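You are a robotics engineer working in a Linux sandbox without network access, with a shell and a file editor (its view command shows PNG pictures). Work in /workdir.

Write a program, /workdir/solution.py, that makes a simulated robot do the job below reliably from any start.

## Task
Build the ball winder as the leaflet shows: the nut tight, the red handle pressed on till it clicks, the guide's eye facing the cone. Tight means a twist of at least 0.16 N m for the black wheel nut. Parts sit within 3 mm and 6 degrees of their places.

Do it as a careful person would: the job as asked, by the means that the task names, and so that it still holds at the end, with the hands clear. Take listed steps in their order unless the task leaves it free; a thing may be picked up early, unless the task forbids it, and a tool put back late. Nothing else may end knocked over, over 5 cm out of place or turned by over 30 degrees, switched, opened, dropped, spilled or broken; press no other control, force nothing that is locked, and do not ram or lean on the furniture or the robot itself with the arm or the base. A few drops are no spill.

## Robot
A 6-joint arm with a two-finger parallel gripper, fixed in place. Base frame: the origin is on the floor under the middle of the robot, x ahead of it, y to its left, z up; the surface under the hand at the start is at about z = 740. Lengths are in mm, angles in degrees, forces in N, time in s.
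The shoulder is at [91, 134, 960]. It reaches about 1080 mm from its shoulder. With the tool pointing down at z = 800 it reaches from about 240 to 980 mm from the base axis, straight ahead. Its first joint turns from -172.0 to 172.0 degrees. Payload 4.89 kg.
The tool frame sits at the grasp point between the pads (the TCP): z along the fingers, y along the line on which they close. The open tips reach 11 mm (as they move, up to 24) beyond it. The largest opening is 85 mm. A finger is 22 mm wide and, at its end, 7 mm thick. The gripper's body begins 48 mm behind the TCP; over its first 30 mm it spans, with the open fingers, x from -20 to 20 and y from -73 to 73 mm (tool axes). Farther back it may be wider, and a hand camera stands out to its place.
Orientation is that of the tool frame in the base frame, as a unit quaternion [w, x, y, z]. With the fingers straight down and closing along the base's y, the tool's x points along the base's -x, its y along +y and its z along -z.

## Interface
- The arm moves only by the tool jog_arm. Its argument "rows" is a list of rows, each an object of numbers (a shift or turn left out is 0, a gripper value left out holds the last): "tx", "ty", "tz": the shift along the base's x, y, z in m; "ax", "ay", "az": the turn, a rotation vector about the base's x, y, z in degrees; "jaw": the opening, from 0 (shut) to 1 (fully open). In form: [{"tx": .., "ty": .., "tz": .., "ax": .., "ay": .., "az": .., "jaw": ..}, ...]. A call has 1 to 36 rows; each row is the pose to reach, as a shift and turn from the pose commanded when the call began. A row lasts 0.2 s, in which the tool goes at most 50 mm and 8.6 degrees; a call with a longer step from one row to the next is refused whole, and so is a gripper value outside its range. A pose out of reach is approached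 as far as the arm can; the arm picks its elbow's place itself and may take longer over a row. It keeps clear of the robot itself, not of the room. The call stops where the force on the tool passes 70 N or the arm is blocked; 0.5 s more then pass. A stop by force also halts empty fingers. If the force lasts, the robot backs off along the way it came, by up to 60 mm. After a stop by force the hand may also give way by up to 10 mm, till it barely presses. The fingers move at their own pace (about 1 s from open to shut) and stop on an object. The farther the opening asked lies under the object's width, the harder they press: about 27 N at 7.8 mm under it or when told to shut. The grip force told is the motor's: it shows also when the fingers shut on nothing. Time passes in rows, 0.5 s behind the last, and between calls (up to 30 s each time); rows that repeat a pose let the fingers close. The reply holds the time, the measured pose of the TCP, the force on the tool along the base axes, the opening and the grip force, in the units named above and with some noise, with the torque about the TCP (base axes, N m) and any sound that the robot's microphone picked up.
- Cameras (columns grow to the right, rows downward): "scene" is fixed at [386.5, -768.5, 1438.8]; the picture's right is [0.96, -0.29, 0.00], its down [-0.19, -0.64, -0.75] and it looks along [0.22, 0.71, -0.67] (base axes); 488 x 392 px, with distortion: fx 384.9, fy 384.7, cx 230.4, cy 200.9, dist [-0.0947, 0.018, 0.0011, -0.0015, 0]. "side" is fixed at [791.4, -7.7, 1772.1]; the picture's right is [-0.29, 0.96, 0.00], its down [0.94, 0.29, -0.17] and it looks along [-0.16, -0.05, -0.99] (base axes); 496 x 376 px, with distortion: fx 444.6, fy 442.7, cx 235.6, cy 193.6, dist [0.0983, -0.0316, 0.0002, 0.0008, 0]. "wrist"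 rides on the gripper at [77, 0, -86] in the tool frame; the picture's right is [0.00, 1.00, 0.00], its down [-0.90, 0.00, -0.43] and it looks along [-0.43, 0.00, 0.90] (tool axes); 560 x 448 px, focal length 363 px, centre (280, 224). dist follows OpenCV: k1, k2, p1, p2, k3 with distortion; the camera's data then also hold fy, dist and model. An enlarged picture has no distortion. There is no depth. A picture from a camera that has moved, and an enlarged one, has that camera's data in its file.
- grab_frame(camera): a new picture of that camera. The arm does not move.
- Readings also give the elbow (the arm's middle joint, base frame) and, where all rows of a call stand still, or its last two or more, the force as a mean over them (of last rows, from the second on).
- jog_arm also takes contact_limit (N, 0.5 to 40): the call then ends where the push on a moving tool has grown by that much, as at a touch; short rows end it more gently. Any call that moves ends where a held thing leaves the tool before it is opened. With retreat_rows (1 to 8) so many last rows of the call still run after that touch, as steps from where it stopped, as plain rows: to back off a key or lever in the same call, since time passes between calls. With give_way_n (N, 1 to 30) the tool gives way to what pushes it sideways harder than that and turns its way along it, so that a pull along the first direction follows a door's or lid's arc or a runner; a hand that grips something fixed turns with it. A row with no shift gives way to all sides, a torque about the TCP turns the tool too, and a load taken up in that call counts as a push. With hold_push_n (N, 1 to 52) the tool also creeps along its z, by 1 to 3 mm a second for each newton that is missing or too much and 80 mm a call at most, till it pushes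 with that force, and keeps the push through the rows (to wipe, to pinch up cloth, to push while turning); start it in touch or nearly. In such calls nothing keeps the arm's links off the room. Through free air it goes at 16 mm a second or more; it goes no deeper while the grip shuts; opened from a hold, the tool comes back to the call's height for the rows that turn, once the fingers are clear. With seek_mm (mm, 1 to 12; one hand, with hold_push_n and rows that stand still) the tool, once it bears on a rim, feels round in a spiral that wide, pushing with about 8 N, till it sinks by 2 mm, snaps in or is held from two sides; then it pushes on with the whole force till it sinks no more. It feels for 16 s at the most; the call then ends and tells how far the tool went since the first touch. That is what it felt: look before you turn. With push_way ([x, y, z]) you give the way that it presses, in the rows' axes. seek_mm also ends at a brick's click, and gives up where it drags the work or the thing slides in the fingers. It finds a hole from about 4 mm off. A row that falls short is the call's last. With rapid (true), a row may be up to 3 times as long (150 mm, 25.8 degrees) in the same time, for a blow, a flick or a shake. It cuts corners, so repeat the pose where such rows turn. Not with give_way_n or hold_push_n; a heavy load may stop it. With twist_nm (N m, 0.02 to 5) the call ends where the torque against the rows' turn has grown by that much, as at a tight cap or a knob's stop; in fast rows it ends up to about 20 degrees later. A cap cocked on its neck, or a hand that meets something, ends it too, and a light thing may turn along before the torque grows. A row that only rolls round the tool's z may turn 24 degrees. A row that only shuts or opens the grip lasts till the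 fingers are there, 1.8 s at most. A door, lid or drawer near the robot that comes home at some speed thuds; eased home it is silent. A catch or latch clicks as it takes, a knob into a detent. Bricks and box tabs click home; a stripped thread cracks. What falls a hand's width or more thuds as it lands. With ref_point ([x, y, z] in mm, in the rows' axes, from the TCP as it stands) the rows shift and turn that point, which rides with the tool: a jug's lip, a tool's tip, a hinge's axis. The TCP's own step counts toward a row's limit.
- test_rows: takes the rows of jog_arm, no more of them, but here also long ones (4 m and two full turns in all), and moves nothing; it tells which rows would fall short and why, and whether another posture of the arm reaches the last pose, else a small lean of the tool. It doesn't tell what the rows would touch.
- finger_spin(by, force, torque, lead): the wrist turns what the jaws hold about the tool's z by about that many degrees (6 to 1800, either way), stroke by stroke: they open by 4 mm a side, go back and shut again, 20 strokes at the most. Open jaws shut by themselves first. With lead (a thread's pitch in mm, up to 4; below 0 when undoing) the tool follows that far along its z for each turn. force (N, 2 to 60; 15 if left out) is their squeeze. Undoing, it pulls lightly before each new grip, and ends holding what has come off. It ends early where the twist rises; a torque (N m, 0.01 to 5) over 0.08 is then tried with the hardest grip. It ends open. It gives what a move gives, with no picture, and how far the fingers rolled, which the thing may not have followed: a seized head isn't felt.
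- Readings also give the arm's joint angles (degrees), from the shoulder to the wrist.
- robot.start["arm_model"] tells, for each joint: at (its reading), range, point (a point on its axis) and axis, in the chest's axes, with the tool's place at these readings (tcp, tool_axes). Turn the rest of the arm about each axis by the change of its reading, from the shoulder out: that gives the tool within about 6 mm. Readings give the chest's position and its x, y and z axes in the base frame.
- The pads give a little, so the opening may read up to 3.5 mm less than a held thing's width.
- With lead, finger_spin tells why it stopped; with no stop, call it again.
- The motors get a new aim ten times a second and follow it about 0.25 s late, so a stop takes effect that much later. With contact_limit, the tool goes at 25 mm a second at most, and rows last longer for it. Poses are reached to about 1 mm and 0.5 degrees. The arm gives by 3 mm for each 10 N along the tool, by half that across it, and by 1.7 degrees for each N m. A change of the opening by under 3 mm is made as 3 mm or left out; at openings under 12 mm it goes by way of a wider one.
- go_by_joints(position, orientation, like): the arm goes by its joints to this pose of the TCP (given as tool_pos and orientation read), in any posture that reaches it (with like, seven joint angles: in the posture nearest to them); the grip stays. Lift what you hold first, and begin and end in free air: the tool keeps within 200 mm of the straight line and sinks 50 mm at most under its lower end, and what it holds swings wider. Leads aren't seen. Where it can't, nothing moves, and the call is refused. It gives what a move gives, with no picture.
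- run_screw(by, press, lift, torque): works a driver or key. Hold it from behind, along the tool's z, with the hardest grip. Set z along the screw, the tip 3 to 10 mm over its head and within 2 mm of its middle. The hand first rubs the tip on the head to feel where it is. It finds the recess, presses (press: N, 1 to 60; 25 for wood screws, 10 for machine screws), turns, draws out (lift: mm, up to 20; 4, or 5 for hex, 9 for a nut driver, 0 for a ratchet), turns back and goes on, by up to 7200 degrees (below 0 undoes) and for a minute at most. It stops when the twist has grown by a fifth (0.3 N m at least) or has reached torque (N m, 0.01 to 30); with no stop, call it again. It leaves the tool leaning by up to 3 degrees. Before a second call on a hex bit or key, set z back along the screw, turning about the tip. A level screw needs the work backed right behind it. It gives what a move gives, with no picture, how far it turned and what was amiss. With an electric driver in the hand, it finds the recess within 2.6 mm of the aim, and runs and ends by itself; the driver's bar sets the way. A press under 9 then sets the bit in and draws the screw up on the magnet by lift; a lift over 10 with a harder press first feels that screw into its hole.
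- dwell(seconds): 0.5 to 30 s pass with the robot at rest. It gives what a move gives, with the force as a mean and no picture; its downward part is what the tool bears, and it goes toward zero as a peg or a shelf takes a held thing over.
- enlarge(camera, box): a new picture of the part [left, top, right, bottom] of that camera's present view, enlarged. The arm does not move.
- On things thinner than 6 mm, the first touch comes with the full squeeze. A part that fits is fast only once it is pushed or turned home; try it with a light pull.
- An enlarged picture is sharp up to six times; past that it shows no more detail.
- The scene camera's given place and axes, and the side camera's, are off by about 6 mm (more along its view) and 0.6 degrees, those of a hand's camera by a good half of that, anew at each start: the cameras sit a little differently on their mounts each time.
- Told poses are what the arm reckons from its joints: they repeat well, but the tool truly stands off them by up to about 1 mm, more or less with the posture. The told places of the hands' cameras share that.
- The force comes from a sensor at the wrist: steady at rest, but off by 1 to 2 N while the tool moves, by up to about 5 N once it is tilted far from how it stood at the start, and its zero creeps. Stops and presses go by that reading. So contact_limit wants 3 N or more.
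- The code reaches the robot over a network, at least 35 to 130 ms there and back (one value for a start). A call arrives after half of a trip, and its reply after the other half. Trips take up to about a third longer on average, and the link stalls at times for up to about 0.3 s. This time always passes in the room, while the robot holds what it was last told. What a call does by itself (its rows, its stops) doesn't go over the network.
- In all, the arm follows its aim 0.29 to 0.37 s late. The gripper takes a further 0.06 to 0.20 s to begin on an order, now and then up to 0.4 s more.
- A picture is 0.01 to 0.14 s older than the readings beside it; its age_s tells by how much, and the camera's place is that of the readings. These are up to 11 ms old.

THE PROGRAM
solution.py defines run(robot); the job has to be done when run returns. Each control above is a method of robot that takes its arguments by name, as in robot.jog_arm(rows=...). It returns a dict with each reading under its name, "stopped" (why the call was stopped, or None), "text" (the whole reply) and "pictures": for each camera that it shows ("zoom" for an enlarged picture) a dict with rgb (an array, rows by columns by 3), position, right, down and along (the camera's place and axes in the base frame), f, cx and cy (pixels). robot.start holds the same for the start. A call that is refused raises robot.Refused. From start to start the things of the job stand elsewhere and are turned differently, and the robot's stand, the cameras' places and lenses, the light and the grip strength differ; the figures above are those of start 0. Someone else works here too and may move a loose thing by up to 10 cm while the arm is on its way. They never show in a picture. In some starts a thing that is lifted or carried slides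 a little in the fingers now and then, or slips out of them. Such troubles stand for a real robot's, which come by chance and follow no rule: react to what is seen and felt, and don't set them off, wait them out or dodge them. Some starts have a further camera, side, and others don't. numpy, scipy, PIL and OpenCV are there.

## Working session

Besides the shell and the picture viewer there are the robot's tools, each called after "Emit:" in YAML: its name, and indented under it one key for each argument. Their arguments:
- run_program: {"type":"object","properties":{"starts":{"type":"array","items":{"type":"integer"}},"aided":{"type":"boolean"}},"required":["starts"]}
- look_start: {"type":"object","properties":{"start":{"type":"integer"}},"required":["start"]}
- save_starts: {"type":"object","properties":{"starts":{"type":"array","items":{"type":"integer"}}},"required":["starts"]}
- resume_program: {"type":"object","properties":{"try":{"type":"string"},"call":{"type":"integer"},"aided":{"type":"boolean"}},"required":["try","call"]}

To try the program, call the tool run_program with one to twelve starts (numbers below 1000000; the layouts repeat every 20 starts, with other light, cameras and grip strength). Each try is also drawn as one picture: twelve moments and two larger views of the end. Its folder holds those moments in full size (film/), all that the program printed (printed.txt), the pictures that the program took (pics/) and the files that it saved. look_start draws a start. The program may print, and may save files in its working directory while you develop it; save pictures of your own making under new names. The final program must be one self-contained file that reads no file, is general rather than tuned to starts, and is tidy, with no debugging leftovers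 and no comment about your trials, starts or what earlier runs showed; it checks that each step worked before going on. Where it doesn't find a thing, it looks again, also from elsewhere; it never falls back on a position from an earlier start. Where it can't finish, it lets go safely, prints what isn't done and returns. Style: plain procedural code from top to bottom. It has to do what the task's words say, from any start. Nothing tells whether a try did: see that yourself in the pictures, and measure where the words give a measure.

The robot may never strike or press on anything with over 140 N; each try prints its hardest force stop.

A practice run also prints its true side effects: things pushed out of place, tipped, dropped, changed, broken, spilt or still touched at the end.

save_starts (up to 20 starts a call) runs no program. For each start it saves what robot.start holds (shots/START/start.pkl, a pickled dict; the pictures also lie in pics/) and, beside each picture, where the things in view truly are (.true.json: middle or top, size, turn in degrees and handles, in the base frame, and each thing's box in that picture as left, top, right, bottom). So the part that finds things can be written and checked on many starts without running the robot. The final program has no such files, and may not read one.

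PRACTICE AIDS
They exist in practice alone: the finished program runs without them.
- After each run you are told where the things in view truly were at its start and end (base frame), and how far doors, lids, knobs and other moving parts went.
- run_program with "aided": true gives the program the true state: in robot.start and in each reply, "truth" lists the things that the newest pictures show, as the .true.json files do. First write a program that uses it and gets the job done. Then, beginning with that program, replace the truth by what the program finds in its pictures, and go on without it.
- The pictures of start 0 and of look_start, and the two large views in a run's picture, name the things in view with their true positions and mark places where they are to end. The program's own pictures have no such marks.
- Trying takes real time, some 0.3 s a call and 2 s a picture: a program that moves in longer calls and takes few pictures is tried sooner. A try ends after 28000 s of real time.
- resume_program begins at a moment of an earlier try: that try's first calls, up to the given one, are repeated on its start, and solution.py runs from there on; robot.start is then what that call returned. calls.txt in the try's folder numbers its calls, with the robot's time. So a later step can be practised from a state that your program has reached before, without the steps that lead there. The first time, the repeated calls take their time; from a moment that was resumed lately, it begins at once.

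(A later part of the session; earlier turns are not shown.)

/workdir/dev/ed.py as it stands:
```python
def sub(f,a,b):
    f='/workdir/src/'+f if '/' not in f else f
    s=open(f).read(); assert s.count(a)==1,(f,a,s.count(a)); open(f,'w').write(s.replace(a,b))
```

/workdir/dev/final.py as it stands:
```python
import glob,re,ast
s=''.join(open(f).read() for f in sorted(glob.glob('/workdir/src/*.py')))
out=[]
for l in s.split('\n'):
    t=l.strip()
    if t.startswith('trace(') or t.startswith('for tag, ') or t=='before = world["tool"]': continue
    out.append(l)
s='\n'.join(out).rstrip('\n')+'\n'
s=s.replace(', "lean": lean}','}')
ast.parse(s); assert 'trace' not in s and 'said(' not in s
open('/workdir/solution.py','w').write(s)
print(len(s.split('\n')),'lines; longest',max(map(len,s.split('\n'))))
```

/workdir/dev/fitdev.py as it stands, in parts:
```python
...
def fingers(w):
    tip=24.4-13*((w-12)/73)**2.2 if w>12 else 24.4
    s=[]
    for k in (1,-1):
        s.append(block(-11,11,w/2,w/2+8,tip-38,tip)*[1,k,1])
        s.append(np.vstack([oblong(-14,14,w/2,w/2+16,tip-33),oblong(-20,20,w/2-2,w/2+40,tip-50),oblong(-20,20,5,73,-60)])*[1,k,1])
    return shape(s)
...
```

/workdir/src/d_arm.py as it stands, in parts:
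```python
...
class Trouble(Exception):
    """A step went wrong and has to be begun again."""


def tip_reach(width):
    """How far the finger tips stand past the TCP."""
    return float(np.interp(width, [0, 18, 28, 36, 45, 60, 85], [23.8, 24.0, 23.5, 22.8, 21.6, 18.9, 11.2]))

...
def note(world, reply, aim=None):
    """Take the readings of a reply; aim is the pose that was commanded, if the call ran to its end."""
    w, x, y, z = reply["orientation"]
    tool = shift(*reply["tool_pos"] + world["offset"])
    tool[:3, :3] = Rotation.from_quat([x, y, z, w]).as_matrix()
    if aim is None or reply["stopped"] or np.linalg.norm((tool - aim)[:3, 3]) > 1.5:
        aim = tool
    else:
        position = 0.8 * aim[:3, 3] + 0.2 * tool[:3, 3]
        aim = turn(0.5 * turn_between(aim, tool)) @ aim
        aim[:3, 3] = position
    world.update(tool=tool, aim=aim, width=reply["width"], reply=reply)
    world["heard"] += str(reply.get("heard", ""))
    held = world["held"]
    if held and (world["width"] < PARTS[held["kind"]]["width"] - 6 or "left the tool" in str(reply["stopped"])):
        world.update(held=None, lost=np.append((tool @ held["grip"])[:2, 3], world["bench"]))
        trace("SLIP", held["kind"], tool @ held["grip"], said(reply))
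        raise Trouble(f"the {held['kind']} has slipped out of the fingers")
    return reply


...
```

```bash
cd /workdir && grep -l "crack" runs/0*/trace.txt | head; python3 dev/final.py && python3 dev/lint.py && grep -n -i "trace\|pickle\|open(\|truth\|start [0-9]\|debug\|trial\|import " solution.py; grep -n "#" solution.py | grep -v "# -----"; sed -n '/^def tighten/,/^def place_of/p;/^def new_world/,$p' solution.py
```

```text
1785 lines; longest 120
unused top ['run']
[] []
7:import collections
8:import functools
10:import cv2
11:import numpy as np
12:from scipy.spatial import ConvexHull
13:from scipy.spatial.transform import Rotation
100:# A part's frame sits in the middle of its underside, z up its axis.  The board's frame sits in the
101:# middle of its top face, y pointing from the wheel's pin to the guide's socket.
160:# fitting: the colours of its pin or eye, the last solid of its shape.  rests: the ways it can lie, the usual one
161:# first.  zone: the stretch of its axis where the pads may bear; width: its width there.  entry: how far above its
162:# seat it is clear of its pin or socket.
183:# Colours as seen against the bench: log(red / green), log(blue / green), log(green); a spread for each.
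198:# The job in the leaflet's order: for each step the kind of part, what it goes on, and its place there.
671:        # The camera's told places are the frame of work; the arm's readings are brought into line with them.
1093:                # One picture doesn't do for a stray nut, which may lie upside down, or for a part missed twice.
1167:# A grip is the tool's pose in a part's frame: spun round the part's axis, then leant over sideways.
1170:# The nut is turned about the tool's axis, and the handle's side has to be in the camera's view.
1701:            # A part that slips over its place may have dropped onto it; the step's check will tell.
1726:        # The hand's camera: where it is told to be, where it truly sits, and how unsure that still is (mm).
1730:        # The search: where a part was last, what has proved to be something else, and how often each was missed.
def tighten(world, seat):
    """Run the nut down its thread till the twist rises, then try it with more than the twist asked for."""
    robot, held = world["robot"], world["held"]
    tool, height = world["tool"], height_over(world, seat)
    for _ in range(8):
        reply = note(world, robot.finger_spin(by=900, force=15, torque=0.24, lead=1.0))
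        height = max(height - abs(reply["fingers rolled"]) / 360, 0.0)
        tool[2, 3] = seat[2, 3] + height + PARTS["nut"]["zone"][0] + tip_reach(PARTS["nut"]["width"])
        follow(world, swing(world["aim"], rolled_tool(tool[:3, 3], -Z, 0), 3.0))
        held["grip"] = inverse(world["tool"]) @ seat @ shift(z=height)
        if "twist" in str(reply["stopped"]):
            set_jaw(world, 0)
            reply = note(world, robot.jog_arm(rows=[{"az": -0.6 * k} for k in range(1, 31)], twist_nm=0.21))
            if "torque" in str(reply["stopped"]):
                return
    let_go(world)
    raise Trouble("the nut does not get tight")


def press_handle(world, seat):
    """Press on the handle with the shut finger tips till it clicks."""
    if touch(world, carry(seat, (HANDLE_LENGTH + 3) * Z)) is None:
        return False
    home = False
    for force in (22, 30, 40):
        if not home:
            feel(world, shift(z=-16) @ world["aim"], force, 1.5)
            height = lowest_tips(world["tool"])[2] - seat[2, 3] - HANDLE_LENGTH
            home = height < 0.5 or height < 1.5 and "snap" in world["heard"]
    slide(world, shift(z=35) @ world["aim"])
    set_jaw(world, 60)
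    return home


def place_of(world, name):
def new_world(robot):
    """All that the program knows about the robot and the room."""
    start = robot.start["pictures"]["wrist"]
    lens = {"f": start["f"], "middle": np.array([start["cx"], start["cy"]]),
            "size": np.array(start["rgb"].shape[1::-1])}
    world = {
        "robot": robot, "heard": "", "held": None,
        # The hand's camera: where it is told to be, where it truly sits, and how unsure that still is (mm).
        "lens": lens, "offset": np.zeros(3), "looks": 0, "mount": np.eye(4), "blur": 5.0, "sights": [],
        "bench": BENCH_HEIGHT, "board": None, "leaflet": None, "ready": False,
        "loose": [], "built": {}, "done": set(),
        # The search: where a part was last, what has proved to be something else, and how often each was missed.
        "lost": None, "dismissed": [], "misses": collections.Counter(),
    }
    note(world, robot.start)
    return world


def work(world):
    """Do whatever is still to do, from the state that things are in."""
    if world["held"]:
        set_down(world, world["held"]["from"])
    elif world["aim"][2, 3] < world["bench"] + 220:
        set_jaw(world, world["width"] + 9)
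        slide(world, lifted(world["aim"], world["aim"][2, 3] + 60), 15)
    if not world["ready"]:
        prepare(world)
    for name in STEPS:
        if name not in world["done"] or name not in world["built"]:
            world["done"].discard(name)
            build(world, name)
            world["done"].add(name)
    for name in ("handle", "cone"):
        secure(world, name)


def withdraw(world):
    """Let go of anything still held, where it rests on something, and take the hand well clear."""
    for _ in range(3):
        try:
            if world["held"]:
                depth = max(clearance(world, world["aim"], world["width"], [], slack=12)[1], 0)
                feel(world, shift(z=-depth) @ world["aim"], 5, 4.0)
                let_go(world)
            return slide(world, lifted(world["aim"], max(world["bench"] + 300, world["aim"][2, 3])))
        except (Trouble, world["robot"].Refused) as trouble:
            print(f"While withdrawing: {trouble}.")


def run(robot):
    world = new_world(robot)
    finished, troubles = False, collections.Counter()
    while not finished and sum(troubles.values()) < 20 and max(troubles.values(), default=0) < 4:
        try:
            work(world)
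            finished = True
        except (Trouble, robot.Refused, ValueError, cv2.error) as trouble:
            print(f"Trouble: {trouble}.")
            troubles[str(trouble), len(world["done"])] += 1
            world["dismissed"] = []
    withdraw(world)
    undone = [name for name in STEPS if name not in world["done"] or name not in world["built"]]
    if finished:
        print("The ball winder is built.")
    else:
        print("Not done: " + (", ".join(undone) or "the last check of the handle and the cone") + ".")
```

Emit:
run_program:
  starts: [100,101,102,103,104,105,106,107,108,109,110,111]

```text
start 100: the program ran to its end; ended at 634 s after 232 calls; force stops 0; side effects: none; picture: runs/032_start100/film.png
truly, at the start (base frame, mm): brass bush middle [578.0, 59.0, 745.0], turned 63.0 degrees; brass bush middle [583.0, -23.0, 745.0], turned -66.0 degrees; drive wheel middle [716.0, -284.0, 758.0], turned -77.0 degrees; slanted spindle head middle [692.0, 194.0, 776.0], turned 133.0 degrees; winding cone middle [774.0, 204.0, 783.0], turned -100.0 degrees; yarn guide middle [565.0, -362.0, 796.0], turned 37.0 degrees; black wheel nut middle [545.0, -132.0, 747.0], turned -123.0 degrees; red crank handle middle [509.0, -428.0, 752.0], turned -106.0 degrees
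truly, at the end (base frame, mm): brass bush middle [734.0, -32.0, 763.0], turned 63.0 degrees; brass bush middle [734.0, -120.0, 763.0], turned -49.0 degrees; drive wheel middle [734.0, -120.0, 786.0], turned -88.0 degrees; slanted spindle head middle [734.0, -31.0, 804.0], turned -90.0 degrees; winding cone middle [734.0, -16.0, 850.0], turned -102.0 degrees; yarn guide middle [733.0, 52.0, 800.0], turned -90.0 degrees; black wheel nut middle [734.0, -120.0, 806.0], turned -105.0 degrees; red crank handle middle [736.0, -162.0, 808.0], turned -134.0 degrees; ball winder leaflet middle [991.0, -3.0, 873.0], turned -85.0 degrees
Trouble: the bush has slipped out of the fingers.
The ball winder is built.

start 101: the program ran to its end; ended at 763 s after 274 calls; force stops 0; side effects: none; picture: runs/032_start101/film.png
truly, at the start (base frame, mm): brass bush middle [875.0, 392.0, 745.0], turned -157.0 degrees; brass bush middle [667.0, 80.0, 745.0], turned 178.0 degrees; drive wheel middle [958.0, -354.0, 758.0], turned 90.0 degrees; slanted spindle head middle [869.0, -11.0, 776.0], turned 95.0 degrees; winding cone middle [730.0, 213.0, 783.0], turned -38.0 degrees; yarn guide middle [807.0, -213.0, 796.0], turned 82.0 degrees; black wheel nut middle [623.0, -150.0, 747.0], turned -155.0 degrees; red crank handle middle [571.0, -73.0, 752.0], turned -114.0 degrees; drilled offcut middle [744.0, -405.0, 751.0], turned -90.0 degrees
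truly, at the end (base frame, mm): brass bush middle [784.0, -70.0, 763.0], turned 173.0 degrees; brass bush middle [784.0, 19.0, 763.0], turned 163.0 degrees; drive wheel middle [784.0, -70.0, 786.0], turned -89.0 degrees; slanted spindle head middle [784.0, 19.0, 804.0], turned -91.0 degrees; winding cone middle [784.0, 34.0, 850.0], turned -37.0 degrees; yarn guide middle [785.0, 102.0, 800.0], turned 89.0 degrees; black wheel nut middle [784.0, -70.0, 806.0], turned -138.0 degrees; red crank handle middle [785.0, -112.0, 808.0], turned -138.0 degrees; ball winder leaflet middle [1043.0, 46.0, 873.0], turned -101.0 degrees
Trouble: the guide has slipped out of the fingers.
Trouble: the guide has slipped out of the fingers.
Trouble: the guide has slipped out of the fingers.
The ball winder is built.

start 102: the program ran to its end; ended at 657 s after 233 calls; force stops 0; side effects: none; picture: runs/032_start102/film.png
truly, at the start (base frame, mm): brass bush middle [891.0, 267.0, 745.0], turned 134.0 degrees; brass bush middle [932.0, 194.0, 745.0], turned 111.0 degrees; drive wheel middle [803.0, -230.0, 758.0], turned -11.0 degrees; slanted spindle head middle [698.0, 153.0, 776.0], turned 169.0 degrees; winding cone middle [715.0, 265.0, 783.0], turned 89.0 degrees; yarn guide middle [965.0, -250.0, 796.0], turned -150.0 degrees; black wheel nut middle [653.0, 39.0, 747.0], turned 108.0 degrees; red crank handle middle [609.0, -269.0, 752.0], turned -120.0 degrees
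truly, at the end (base frame, mm): brass bush middle [834.0, 69.0, 763.0], turned 116.0 degrees; brass bush middle [834.0, -20.0, 763.0], turned 79.0 degrees; drive wheel middle [834.0, -20.0, 786.0], turned -90.0 degrees; slanted spindle head middle [834.0, 69.0, 804.0], turned -90.0 degrees; winding cone middle [834.0, 84.0, 850.0], turned 73.0 degrees; yarn guide middle [834.0, 152.0, 800.0], turned 90.0 degrees; black wheel nut middle [834.0, -20.0, 806.0], turned 109.0 degrees; red crank handle middle [834.0, -62.0, 808.0], turned -163.0 degrees; ball winder leaflet middle [1114.0, -6.0, 873.0], turned -89.0 degrees
Trouble: the bush is not where it was.
The ball winder is built.

start 103: the program ran to its end; ended at 613 s after 216 calls; force stops 0; side effects: none; picture: runs/032_start103/film.png
truly, at the start (base frame, mm): brass bush middle [654.0, 379.0, 745.0], turned -135.0 degrees; brass bush middle [843.0, 306.0, 745.0], turned -118.0 degrees; drive wheel middle [832.0, -241.0, 758.0], turned 78.0 degrees; slanted spindle head middle [513.0, 106.0, 776.0], turned 140.0 degrees; winding cone middle [679.0, 491.0, 783.0], turned -40.0 degrees; yarn guide middle [601.0, -207.0, 796.0], turned -179.0 degrees; black wheel nut middle [603.0, 58.0, 747.0], turned 32.0 degrees; red crank handle middle [551.0, -19.0, 752.0], turned -128.0 degrees; drilled offcut middle [694.0, -305.0, 751.0], turned -90.0 degrees
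truly, at the end (base frame, mm): brass bush middle [734.0, 118.0, 763.0], turned -150.0 degrees; brass bush middle [734.0, 30.0, 763.0], turned -148.0 degrees; drive wheel middle [734.0, 30.0, 786.0], turned -89.0 degrees; slanted spindle head middle [734.0, 119.0, 804.0], turned -91.0 degrees; winding cone middle [734.0, 134.0, 850.0], turned 147.0 degrees; yarn guide middle [734.0, 202.0, 800.0], turned 90.0 degrees; black wheel nut middle [734.0, 30.0, 806.0], turned 45.0 degrees; red crank handle middle [735.0, -12.0, 808.0], turned -72.0 degrees; ball winder leaflet middle [1005.0, 76.0, 873.0], turned -92.0 degrees
Trouble: the cone has slipped out of the fingers.
Trouble: the handle has slipped out of the fingers.
The ball winder is built.

start 104: the program ran to its end; ended at 588 s after 196 calls; force stops 0; side effects: none; picture: runs/032_start104/film.png
truly, at the start (base frame, mm): brass bush middle [990.0, 364.0, 745.0], turned -145.0 degrees; brass bush middle [651.0, 79.0, 745.0], turned 3.0 degrees; drive wheel middle [910.0, -320.0, 758.0], turned 157.0 degrees; slanted spindle head middle [774.0, 349.0, 776.0], turned -82.0 degrees; winding cone middle [739.0, 264.0, 783.0], turned -83.0 degrees; yarn guide middle [544.0, -335.0, 796.0], turned 32.0 degrees; black wheel nut middle [534.0, 8.0, 747.0], turned -105.0 degrees; red crank handle middle [697.0, -15.0, 752.0], turned -43.0 degrees
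truly, at the end (base frame, mm): brass bush middle [784.0, -20.0, 763.0], turned -174.0 degrees; brass bush middle [784.0, 69.0, 763.0], turned 3.0 degrees; drive wheel middle [784.0, -20.0, 786.0], turned -89.0 degrees; slanted spindle head middle [784.0, 69.0, 804.0], turned -90.0 degrees; winding cone middle [784.0, 84.0, 850.0], turned -98.0 degrees; yarn guide middle [784.0, 152.0, 800.0], turned -90.0 degrees; black wheel nut middle [784.0, -20.0, 806.0], turned -97.0 degrees; red crank handle middle [785.0, -62.0, 808.0], turned 136.0 degrees; ball winder leaflet middle [1033.0, 53.0, 873.0], turned -86.0 degrees
The ball winder is built.

start 105: the program ran to its end; ended at 587 s after 198 calls; force stops 0; side effects: none; picture: runs/032_start105/film.png
truly, at the start (base frame, mm): brass bush middle [848.0, 269.0, 745.0], turned -91.0 degrees; brass bush middle [711.0, 391.0, 745.0], turned -90.0 degrees; drive wheel middle [988.0, -253.0, 758.0], turned -106.0 degrees; slanted spindle head middle [670.0, 131.0, 776.0], turned 153.0 degrees; winding cone middle [643.0, 24.0, 783.0], turned 149.0 degrees; yarn guide middle [748.0, -186.0, 796.0], turned -45.0 degrees; black wheel nut middle [575.0, -385.0, 747.0], turned 90.0 degrees; red crank handle middle [611.0, -95.0, 752.0], turned -33.0 degrees
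truly, at the end (base frame, mm): brass bush middle [784.0, 69.0, 763.0], turned -106.0 degrees; brass bush middle [784.0, -20.0, 763.0], turned -120.0 degrees; drive wheel middle [784.0, -20.0, 786.0], turned -89.0 degrees; slanted spindle head middle [784.0, 68.0, 804.0], turned -90.0 degrees; winding cone middle [784.0, 83.0, 850.0], turned 164.0 degrees; yarn guide middle [784.0, 152.0, 800.0], turned -90.0 degrees; black wheel nut middle [784.0, -20.0, 806.0], turned 129.0 degrees; red crank handle middle [785.0, -62.0, 808.0], turned -136.0 degrees; ball winder leaflet middle [1062.0, 92.0, 873.0], turned -92.0 degrees
The ball winder is built.

start 106: the program ran to its end; ended at 544 s after 183 calls; force stops 0; side effects: none; picture: runs/032_start106/film.png
truly, at the start (base frame, mm): brass bush middle [461.0, 138.0, 745.0], turned 83.0 degrees; brass bush middle [616.0, 149.0, 745.0], turned -92.0 degrees; drive wheel middle [784.0, -401.0, 758.0], turned -1.0 degrees; slanted spindle head middle [907.0, 252.0, 776.0], turned 156.0 degrees; winding cone middle [727.0, 164.0, 783.0], turned 50.0 degrees; yarn guide middle [475.0, -82.0, 796.0], turned 118.0 degrees; black wheel nut middle [446.0, -420.0, 747.0], turned 25.0 degrees; red crank handle middle [703.0, -271.0, 752.0], turned -166.0 degrees; ball winder leaflet middle [939.0, -43.0, 873.0], turned -96.0 degrees
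truly, at the end (base frame, mm): brass bush middle [684.0, -31.0, 763.0], turned 68.0 degrees; brass bush middle [684.0, -120.0, 763.0], turned -122.0 degrees; drive wheel middle [684.0, -120.0, 786.0], turned -90.0 degrees; slanted spindle head middle [684.0, -32.0, 804.0], turned -90.0 degrees; winding cone middle [684.0, -17.0, 850.0], turned 49.0 degrees; yarn guide middle [684.0, 52.0, 800.0], turned 89.0 degrees; black wheel nut middle [684.0, -120.0, 806.0], turned 63.0 degrees; red crank handle middle [684.0, -162.0, 808.0], turned -149.0 degrees; ball winder leaflet middle [939.0, -43.0, 873.0], turned -96.0 degrees
The ball winder is built.

start 107: the program ran to its end; ended at 559 s after 180 calls; force stops 0; side effects: none; picture: runs/032_start107/film.png
truly, at the start (base frame, mm): brass bush middle [570.0, -131.0, 745.0], turned 84.0 degrees; brass bush middle [534.0, 171.0, 745.0], turned 24.0 degrees; drive wheel middle [912.0, -372.0, 758.0], turned 9.0 degrees; slanted spindle head middle [494.0, -77.0, 776.0], turned 150.0 degrees; winding cone middle [767.0, 272.0, 783.0], turned 26.0 degrees; yarn guide middle [640.0, -261.0, 796.0], turned 55.0 degrees; black wheel nut middle [587.0, -323.0, 747.0], turned 13.0 degrees; red crank handle middle [528.0, -276.0, 752.0], turned 171.0 degrees; ball winder leaflet middle [974.0, 9.0, 873.0], turned -89.0 degrees
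truly, at the end (base frame, mm): brass bush middle [684.0, -120.0, 763.0], turned 84.0 degrees; brass bush middle [684.0, -31.0, 763.0], turned 9.0 degrees; drive wheel middle [684.0, -120.0, 786.0], turned -89.0 degrees; slanted spindle head middle [684.0, -31.0, 804.0], turned -90.0 degrees; winding cone middle [684.0, -16.0, 850.0], turned 10.0 degrees; yarn guide middle [684.0, 52.0, 800.0], turned 90.0 degrees; black wheel nut middle [684.0, -120.0, 806.0], turned 29.0 degrees; red crank handle middle [685.0, -162.0, 808.0], turned -135.0 degrees; ball winder leaflet middle [974.0, 9.0, 873.0], turned -89.0 degrees
The ball winder is built.

start 108: the program ran to its end; ended at 578 s after 196 calls; force stops 0; side effects: none; picture: runs/032_start108/film.png
truly, at the start (base frame, mm): brass bush middle [591.0, 68.0, 745.0], turned 159.0 degrees; brass bush middle [458.0, 38.0, 745.0], turned -147.0 degrees; drive wheel middle [713.0, -232.0, 758.0], turned -35.0 degrees; slanted spindle head middle [804.0, -35.0, 776.0], turned -56.0 degrees; winding cone middle [417.0, 180.0, 783.0], turned 145.0 degrees; yarn guide middle [776.0, -409.0, 796.0], turned 35.0 degrees; black wheel nut middle [502.0, -74.0, 747.0], turned -110.0 degrees; red crank handle middle [532.0, -278.0, 752.0], turned 20.0 degrees; drilled offcut middle [644.0, -405.0, 751.0], turned -90.0 degrees
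truly, at the end (base frame, mm): brass bush middle [684.0, 18.0, 763.0], turned 143.0 degrees; brass bush middle [684.0, -70.0, 763.0], turned -147.0 degrees; drive wheel middle [684.0, -70.0, 786.0], turned -91.0 degrees; slanted spindle head middle [684.0, 19.0, 804.0], turned -90.0 degrees; winding cone middle [684.0, 34.0, 850.0], turned 146.0 degrees; yarn guide middle [683.0, 102.0, 800.0], turned -90.0 degrees; black wheel nut middle [684.0, -70.0, 806.0], turned -86.0 degrees; red crank handle middle [684.0, -112.0, 808.0], turned -150.0 degrees; ball winder leaflet middle [965.0, -78.0, 873.0], turned -94.0 degrees
The ball winder is built.

start 109: the program ran to its end; ended at 764 s after 279 calls; force stops 0; side effects: none; picture: runs/032_start109/film.png
truly, at the start (base frame, mm): brass bush middle [615.0, 7.0, 745.0], turned -64.0 degrees; brass bush middle [805.0, 295.0, 745.0], turned -139.0 degrees; drive wheel middle [765.0, -201.0, 758.0], turned 28.0 degrees; slanted spindle head middle [774.0, 356.0, 776.0], turned 54.0 degrees; winding cone middle [641.0, 317.0, 783.0], turned 157.0 degrees; yarn guide middle [621.0, -80.0, 796.0], turned -63.0 degrees; black wheel nut middle [882.0, 46.0, 747.0], turned 107.0 degrees; red crank handle middle [610.0, -141.0, 752.0], turned 166.0 degrees
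truly, at the end (base frame, mm): brass bush middle [784.0, -20.0, 763.0], turned -63.0 degrees; brass bush middle [784.0, 68.0, 763.0], turned -124.0 degrees; drive wheel middle [784.0, -20.0, 786.0], turned -90.0 degrees; slanted spindle head middle [784.0, 68.0, 804.0], turned -89.0 degrees; winding cone middle [784.0, 84.0, 850.0], turned 145.0 degrees; yarn guide middle [784.0, 152.0, 800.0], turned -91.0 degrees; black wheel nut middle [784.0, -20.0, 806.0], turned 96.0 degrees; red crank handle middle [784.0, -62.0, 808.0], turned -150.0 degrees; ball winder leaflet middle [1053.0, 84.0, 873.0], turned -81.0 degrees
Trouble: the spindle has slipped out of the fingers.
Trouble: the spindle has slipped out of the fingers.
Trouble: the spindle has slipped out of the fingers.
Trouble: the spindle is not on its place.
The ball winder is built.

start 110: the program ran to its end; ended at 628 s after 219 calls; force stops 0; side effects: none; picture: runs/032_start110/film.png
truly, at the start (base frame, mm): brass bush middle [596.0, 267.0, 745.0], turned 33.0 degrees; brass bush middle [687.0, 268.0, 745.0], turned 112.0 degrees; drive wheel middle [777.0, -375.0, 758.0], turned 96.0 degrees; slanted spindle head middle [792.0, 384.0, 776.0], turned -60.0 degrees; winding cone middle [500.0, 81.0, 783.0], turned 52.0 degrees; yarn guide middle [598.0, -309.0, 796.0], turned 144.0 degrees; black wheel nut middle [517.0, -94.0, 747.0], turned -99.0 degrees; red crank handle middle [596.0, 5.0, 752.0], turned 94.0 degrees; ball winder leaflet middle [906.0, 54.0, 873.0], turned -83.0 degrees
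truly, at the end (base frame, mm): brass bush middle [684.0, 18.0, 763.0], turned 3.0 degrees; brass bush middle [684.0, -70.0, 763.0], turned 83.0 degrees; drive wheel middle [684.0, -70.0, 786.0], turned -90.0 degrees; slanted spindle head middle [684.0, 18.0, 804.0], turned -90.0 degrees; winding cone middle [684.0, 33.0, 850.0], turned 50.0 degrees; yarn guide middle [684.0, 102.0, 800.0], turned 90.0 degrees; black wheel nut middle [684.0, -70.0, 806.0], turned -92.0 degrees; red crank handle middle [684.0, -112.0, 808.0], turned -136.0 degrees; ball winder leaflet middle [906.0, 54.0, 873.0], turned -83.0 degrees
Trouble: the guide has slipped out of the fingers.
The ball winder is built.

start 111: the program ran to its end; ended at 612 s after 211 calls; force stops 0; side effects: none; picture: runs/032_start111/film.png
truly, at the start (base frame, mm): brass bush middle [643.0, -145.0, 745.0], turned 95.0 degrees; brass bush middle [525.0, 23.0, 745.0], turned 19.0 degrees; drive wheel middle [831.0, -312.0, 758.0], turned -6.0 degrees; slanted spindle head middle [866.0, 90.0, 776.0], turned 139.0 degrees; winding cone middle [858.0, 213.0, 783.0], turned 170.0 degrees; yarn guide middle [552.0, -361.0, 796.0], turned -88.0 degrees; black wheel nut middle [892.0, -76.0, 747.0], turned 130.0 degrees; red crank handle middle [576.0, -270.0, 752.0], turned 170.0 degrees
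truly, at the end (base frame, mm): brass bush middle [784.0, -120.0, 763.0], turned 110.0 degrees; brass bush middle [784.0, -31.0, 763.0], turned 19.0 degrees; drive wheel middle [784.0, -120.0, 786.0], turned -89.0 degrees; slanted spindle head middle [784.0, -31.0, 804.0], turned -89.0 degrees; winding cone middle [783.0, -16.0, 850.0], turned 171.0 degrees; yarn guide middle [784.0, 52.0, 800.0], turned -89.0 degrees; black wheel nut middle [784.0, -120.0, 806.0], turned 130.0 degrees; red crank handle middle [785.0, -162.0, 808.0], turned -136.0 degrees; ball winder leaflet middle [1043.0, -2.0, 873.0], turned -93.0 degrees
The ball winder is built.
```

```bash
cd /workdir && ls runs/032_start101 runs/032_start101/film; head -5 runs/032_start101/calls.txt | cut -c1-300; for s in 101 109; do echo == $s; grep -n -i "left the tool\|thud" runs/032_start$s/calls.txt | cut -c1-260; done; grep -h "SLIP" runs/02[5-9]*/trace.txt runs/03*/trace.txt | cut -c1-150 | wc -l; for d in runs/0{20,25,26,27,28,29,31,32}_*; do n=$(grep -c "slipped" $d/printed.txt); [ $n -gt 0 ] && echo -n "$(basename $d):$(grep slipped $d/printed.txt | awk '{print $(NF-6)}' | tr '\n' ',') "; done
```

```text
runs/032_start101:
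calls.txt
film
film.png
pics
printed.txt
solution.py

runs/032_start101/film:
00_0s.png
01_20s.png
02_44s.png
03_72s.png
04_107s.png
05_141s.png
06_169s.png
07_210s.png
08_412s.png
09_510s.png
10_637s.png
11_763s.png
1 0.1 s grab_frame
2 0.8 s grab_frame
3 5.9 s jog_arm
4 6.0 s grab_frame
5 7.1 s enlarge
== 101
== 109
23
020_start20:bush, 025_start27:handle, 025_start30:spindle, 026_start13:spindle, 026_start14:bush, 026_start42:bush,bush,handle, 027_start14:cone, 027_start42:handle, 028_start44:guide, 028_start45:cone,handle, 028_start47:wheel,cone, 028_start51:cone,guide, 029_start55:spindle, 029_start56:spindle, 029_start58:bush,wheel, 031_start61:bush,bush, 031_start78:spindle, 032_start100:bush, 032_start101:guide,guide,guide, 032_start103:cone,handle, 032_start109:spindle,spindle,spindle, 032_start110:guide, 
```

View /workdir/runs/032_start109/film.png

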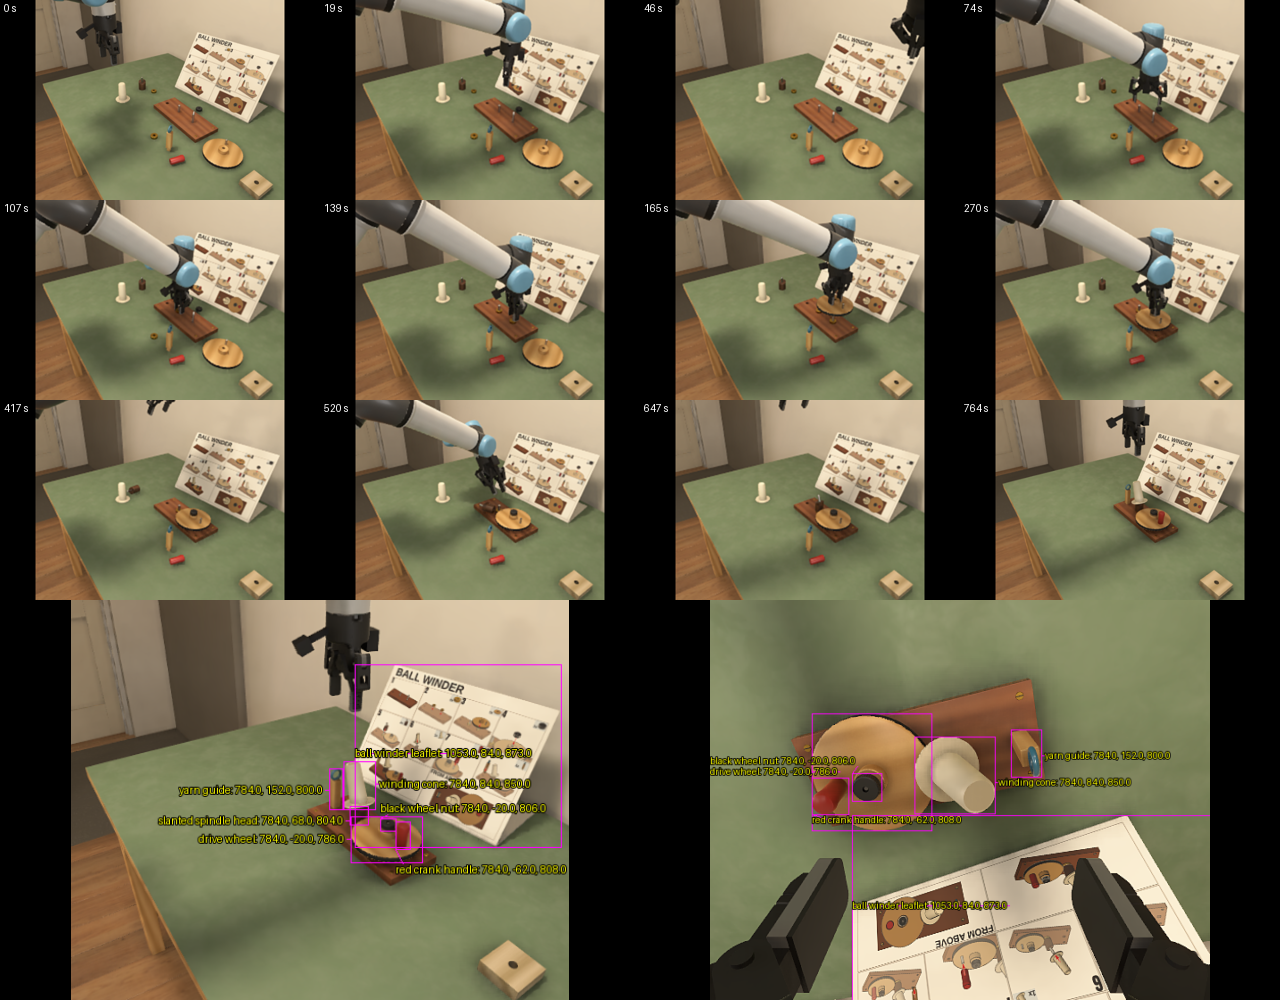

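View /workdir/runs/032_start101/film.png

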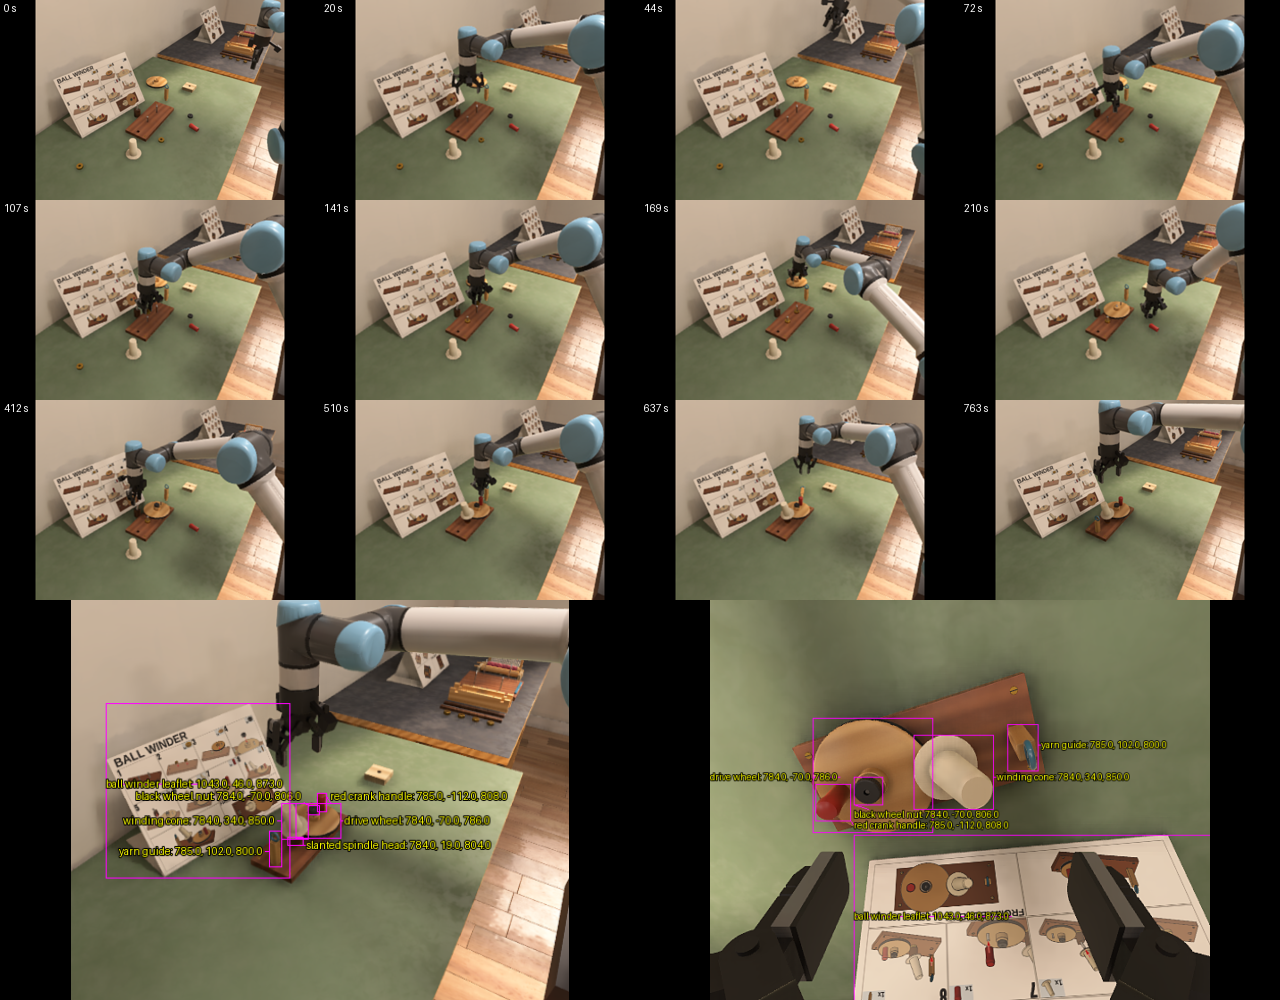

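```bash
cd /workdir && cp solution.py dev/final_v32.py && python3 - <<'E'
exec(open('dev/ed.py').read())
sub('d_arm.py','''    """A step went wrong and has to be begun again."""
''','''    """A step went wrong and has to be begun again."""


class Slip(Trouble):
    """A part has fallen out of the fingers."""
''')
sub('d_arm.py','''raise Trouble(f"the {held['kind']} has slipped''','''raise Slip(f"the {held['kind']} has slipped''')
sub('z_run.py','''    finished, troubles = False, collections.Counter()
    while not finished and sum(troubles.values()) < 20 and max(troubles.values(), default=0) < 4:
''','''    finished, stuck, troubles = False, False, collections.Counter()
    while not finished and not stuck:
''')
sub('z_run.py','''            troubles[str(trouble), len(world["done"])] += 1
''','''            case = str(trouble), len(world["done"])
            troubles[case] += 1
            stuck = troubles[case] >= (12 if isinstance(trouble, Slip) else 5) or sum(troubles.values()) >= 40
''')
E
dev/build.sh
```

```text
(no output)
```

Emit:
run_program:
  starts: [101,109]

```text
start 101: the program ran to its end; ended at 623 s after 214 calls; force stops 0; side effects: none; picture: runs/033_start101/film.png
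truly, at the start (base frame, mm): brass bush middle [875.0, 392.0, 745.0], turned -157.0 degrees; brass bush middle [667.0, 80.0, 745.0], turned 178.0 degrees; drive wheel middle [958.0, -354.0, 758.0], turned 90.0 degrees; slanted spindle head middle [869.0, -11.0, 776.0], turned 95.0 degrees; winding cone middle [730.0, 213.0, 783.0], turned -38.0 degrees; yarn guide middle [807.0, -213.0, 796.0], turned 82.0 degrees; black wheel nut middle [623.0, -150.0, 747.0], turned -155.0 degrees; red crank handle middle [571.0, -73.0, 752.0], turned -114.0 degrees; drilled offcut middle [744.0, -405.0, 751.0], turned -90.0 degrees
truly, at the end (base frame, mm): brass bush middle [784.0, -70.0, 763.0], turned -180.0 degrees; brass bush middle [784.0, 18.0, 763.0], turned 163.0 degrees; drive wheel middle [784.0, -70.0, 786.0], turned -89.0 degrees; slanted spindle head middle [784.0, 19.0, 804.0], turned -91.0 degrees; winding cone middle [784.0, 34.0, 850.0], turned -37.0 degrees; yarn guide middle [784.0, 102.0, 800.0], turned 90.0 degrees; black wheel nut middle [784.0, -70.0, 806.0], turned -140.0 degrees; red crank handle middle [785.0, -112.0, 808.0], turned -139.0 degrees; ball winder leaflet middle [1043.0, 46.0, 873.0], turned -101.0 degrees
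Trouble: the bush has slipped out of the fingers.
The ball winder is built.

start 109: the program ran to its end; ended at 700 s after 254 calls; force stops 0; side effects: none; picture: runs/033_start109/film.png
truly, at the start (base frame, mm): brass bush middle [615.0, 7.0, 745.0], turned -64.0 degrees; brass bush middle [805.0, 295.0, 745.0], turned -139.0 degrees; drive wheel middle [765.0, -201.0, 758.0], turned 28.0 degrees; slanted spindle head middle [774.0, 356.0, 776.0], turned 54.0 degrees; winding cone middle [641.0, 317.0, 783.0], turned 157.0 degrees; yarn guide middle [621.0, -80.0, 796.0], turned -63.0 degrees; black wheel nut middle [882.0, 46.0, 747.0], turned 107.0 degrees; red crank handle middle [610.0, -141.0, 752.0], turned 166.0 degrees
truly, at the end (base frame, mm): brass bush middle [784.0, -20.0, 763.0], turned -63.0 degrees; brass bush middle [784.0, 68.0, 763.0], turned -124.0 degrees; drive wheel middle [784.0, -20.0, 786.0], turned -90.0 degrees; slanted spindle head middle [784.0, 68.0, 804.0], turned -92.0 degrees; winding cone middle [784.0, 83.0, 850.0], turned 141.0 degrees; yarn guide middle [784.0, 152.0, 800.0], turned 90.0 degrees; black wheel nut middle [784.0, -20.0, 806.0], turned 96.0 degrees; red crank handle middle [784.0, -62.0, 808.0], turned 109.0 degrees; ball winder leaflet middle [1053.0, 84.0, 873.0], turned -81.0 degrees
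Trouble: the spindle has slipped out of the fingers.
Trouble: the spindle has slipped out of the fingers.
Trouble: the handle has slipped out of the fingers.
The ball winder is built.
```

```bash
cd /workdir && grep -h "SLIP\|gripped spindle\|PLAN spindle\|located spindle" runs/033_start109/trace.txt runs/033_start101/trace.txt | cut -c1-200; cp -r src src_v33; python3 dev/final.py && python3 dev/lint.py && sed -n '/^def run/,$p' solution.py
```

```text
    PLAN spindle 51 0 0 [774.58 355.87 777.11 | yaw -125.6 tilt 180.0>45] #41
    gripped spindle 35.9 42.0 [-0.51 -0.20 37.60 | yaw 0.1 tilt 179.6>8] #42
    SLIP spindle [774.81 356.20 828.51 | yaw -126.4 tilt 0.1>-153] F: [-0.6, -1.2, -0.2] | row 6: the held thing left the tool #42
    located spindle 4 [781.58 405.3  774.91] [775.49 387.93 757.41 | yaw 164.2 tilt 90.2>75] 0.8 #48
    PLAN spindle 51 0 -90 [783.04 412.37 771.07 | yaw -104.7 tilt 175.4>168] #49
    gripped spindle 35.5 42.0 [25.54 -0.26 14.20 | yaw 89.3 tilt 90.1>180] #50
    SLIP spindle [510.45 253.93 816.17 | yaw 53.0 tilt 88.1>-45] F: [-0.5, -0.9, -0.2] | row 29: the held thing left the tool #50
    located spindle 4 [439.32 259.99 757.41] [439.98 270.93 757.36 | yaw 178.1 tilt 89.3>-92] 0.78 #57
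    PLAN spindle 51 0 -30 [438.27 230.78 762.73 | yaw 89.0 tilt 120.7>87] #57
    gripped spindle 35.5 41.9 [15.68 -0.29 37.03 | yaw -116.7 tilt 150.0>180] #58
    SLIP handle [588.70 -133.26 869.06 | yaw -106.0 tilt 86.4>-14] F: [-2.1, -1.2, 0.0] | heard: thud | row 8: the held thing left the tool #66
    SLIP bush [851.35 276.64 823.34 | yaw 23.7 tilt 0.2>-44] F: [-0.8, 0.4, -0.1] | row 11: the held thing left the tool #31
    PLAN spindle 51 0 0 [867.99 -11.30 778.35 | yaw 5.0 tilt 180.0>-24] #49
    gripped spindle 36.0 22.8 [0.04 0.35 37.81 | yaw 90.2 tilt 179.8>-42] #50
    PLAN spindle 51 0 0 [782.85 18.27 806.73 | yaw 82.9 tilt 180.0>-72] #52
    gripped spindle 36.0 22.9 [0.30 -0.05 38.37 | yaw -0.1 tilt 179.8>-4] #53
1791 lines; longest 120
unused top ['run']
[] []
def run(robot):
    world = new_world(robot)
    finished, stuck, troubles = False, False, collections.Counter()
    while not finished and not stuck:
        try:
            work(world)
            finished = True
        except (Trouble, robot.Refused, ValueError, cv2.error) as trouble:
            print(f"Trouble: {trouble}.")
            case = str(trouble), len(world["done"])
            troubles[case] += 1
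            stuck = troubles[case] >= (12 if isinstance(trouble, Slip) else 5) or sum(troubles.values()) >= 40
            world["dismissed"] = []
    withdraw(world)
    undone = [name for name in STEPS if name not in world["done"] or name not in world["built"]]
    if finished:
        print("The ball winder is built.")
    else:
        print("Not done: " + (", ".join(undone) or "the last check of the handle and the cone") + ".")
```

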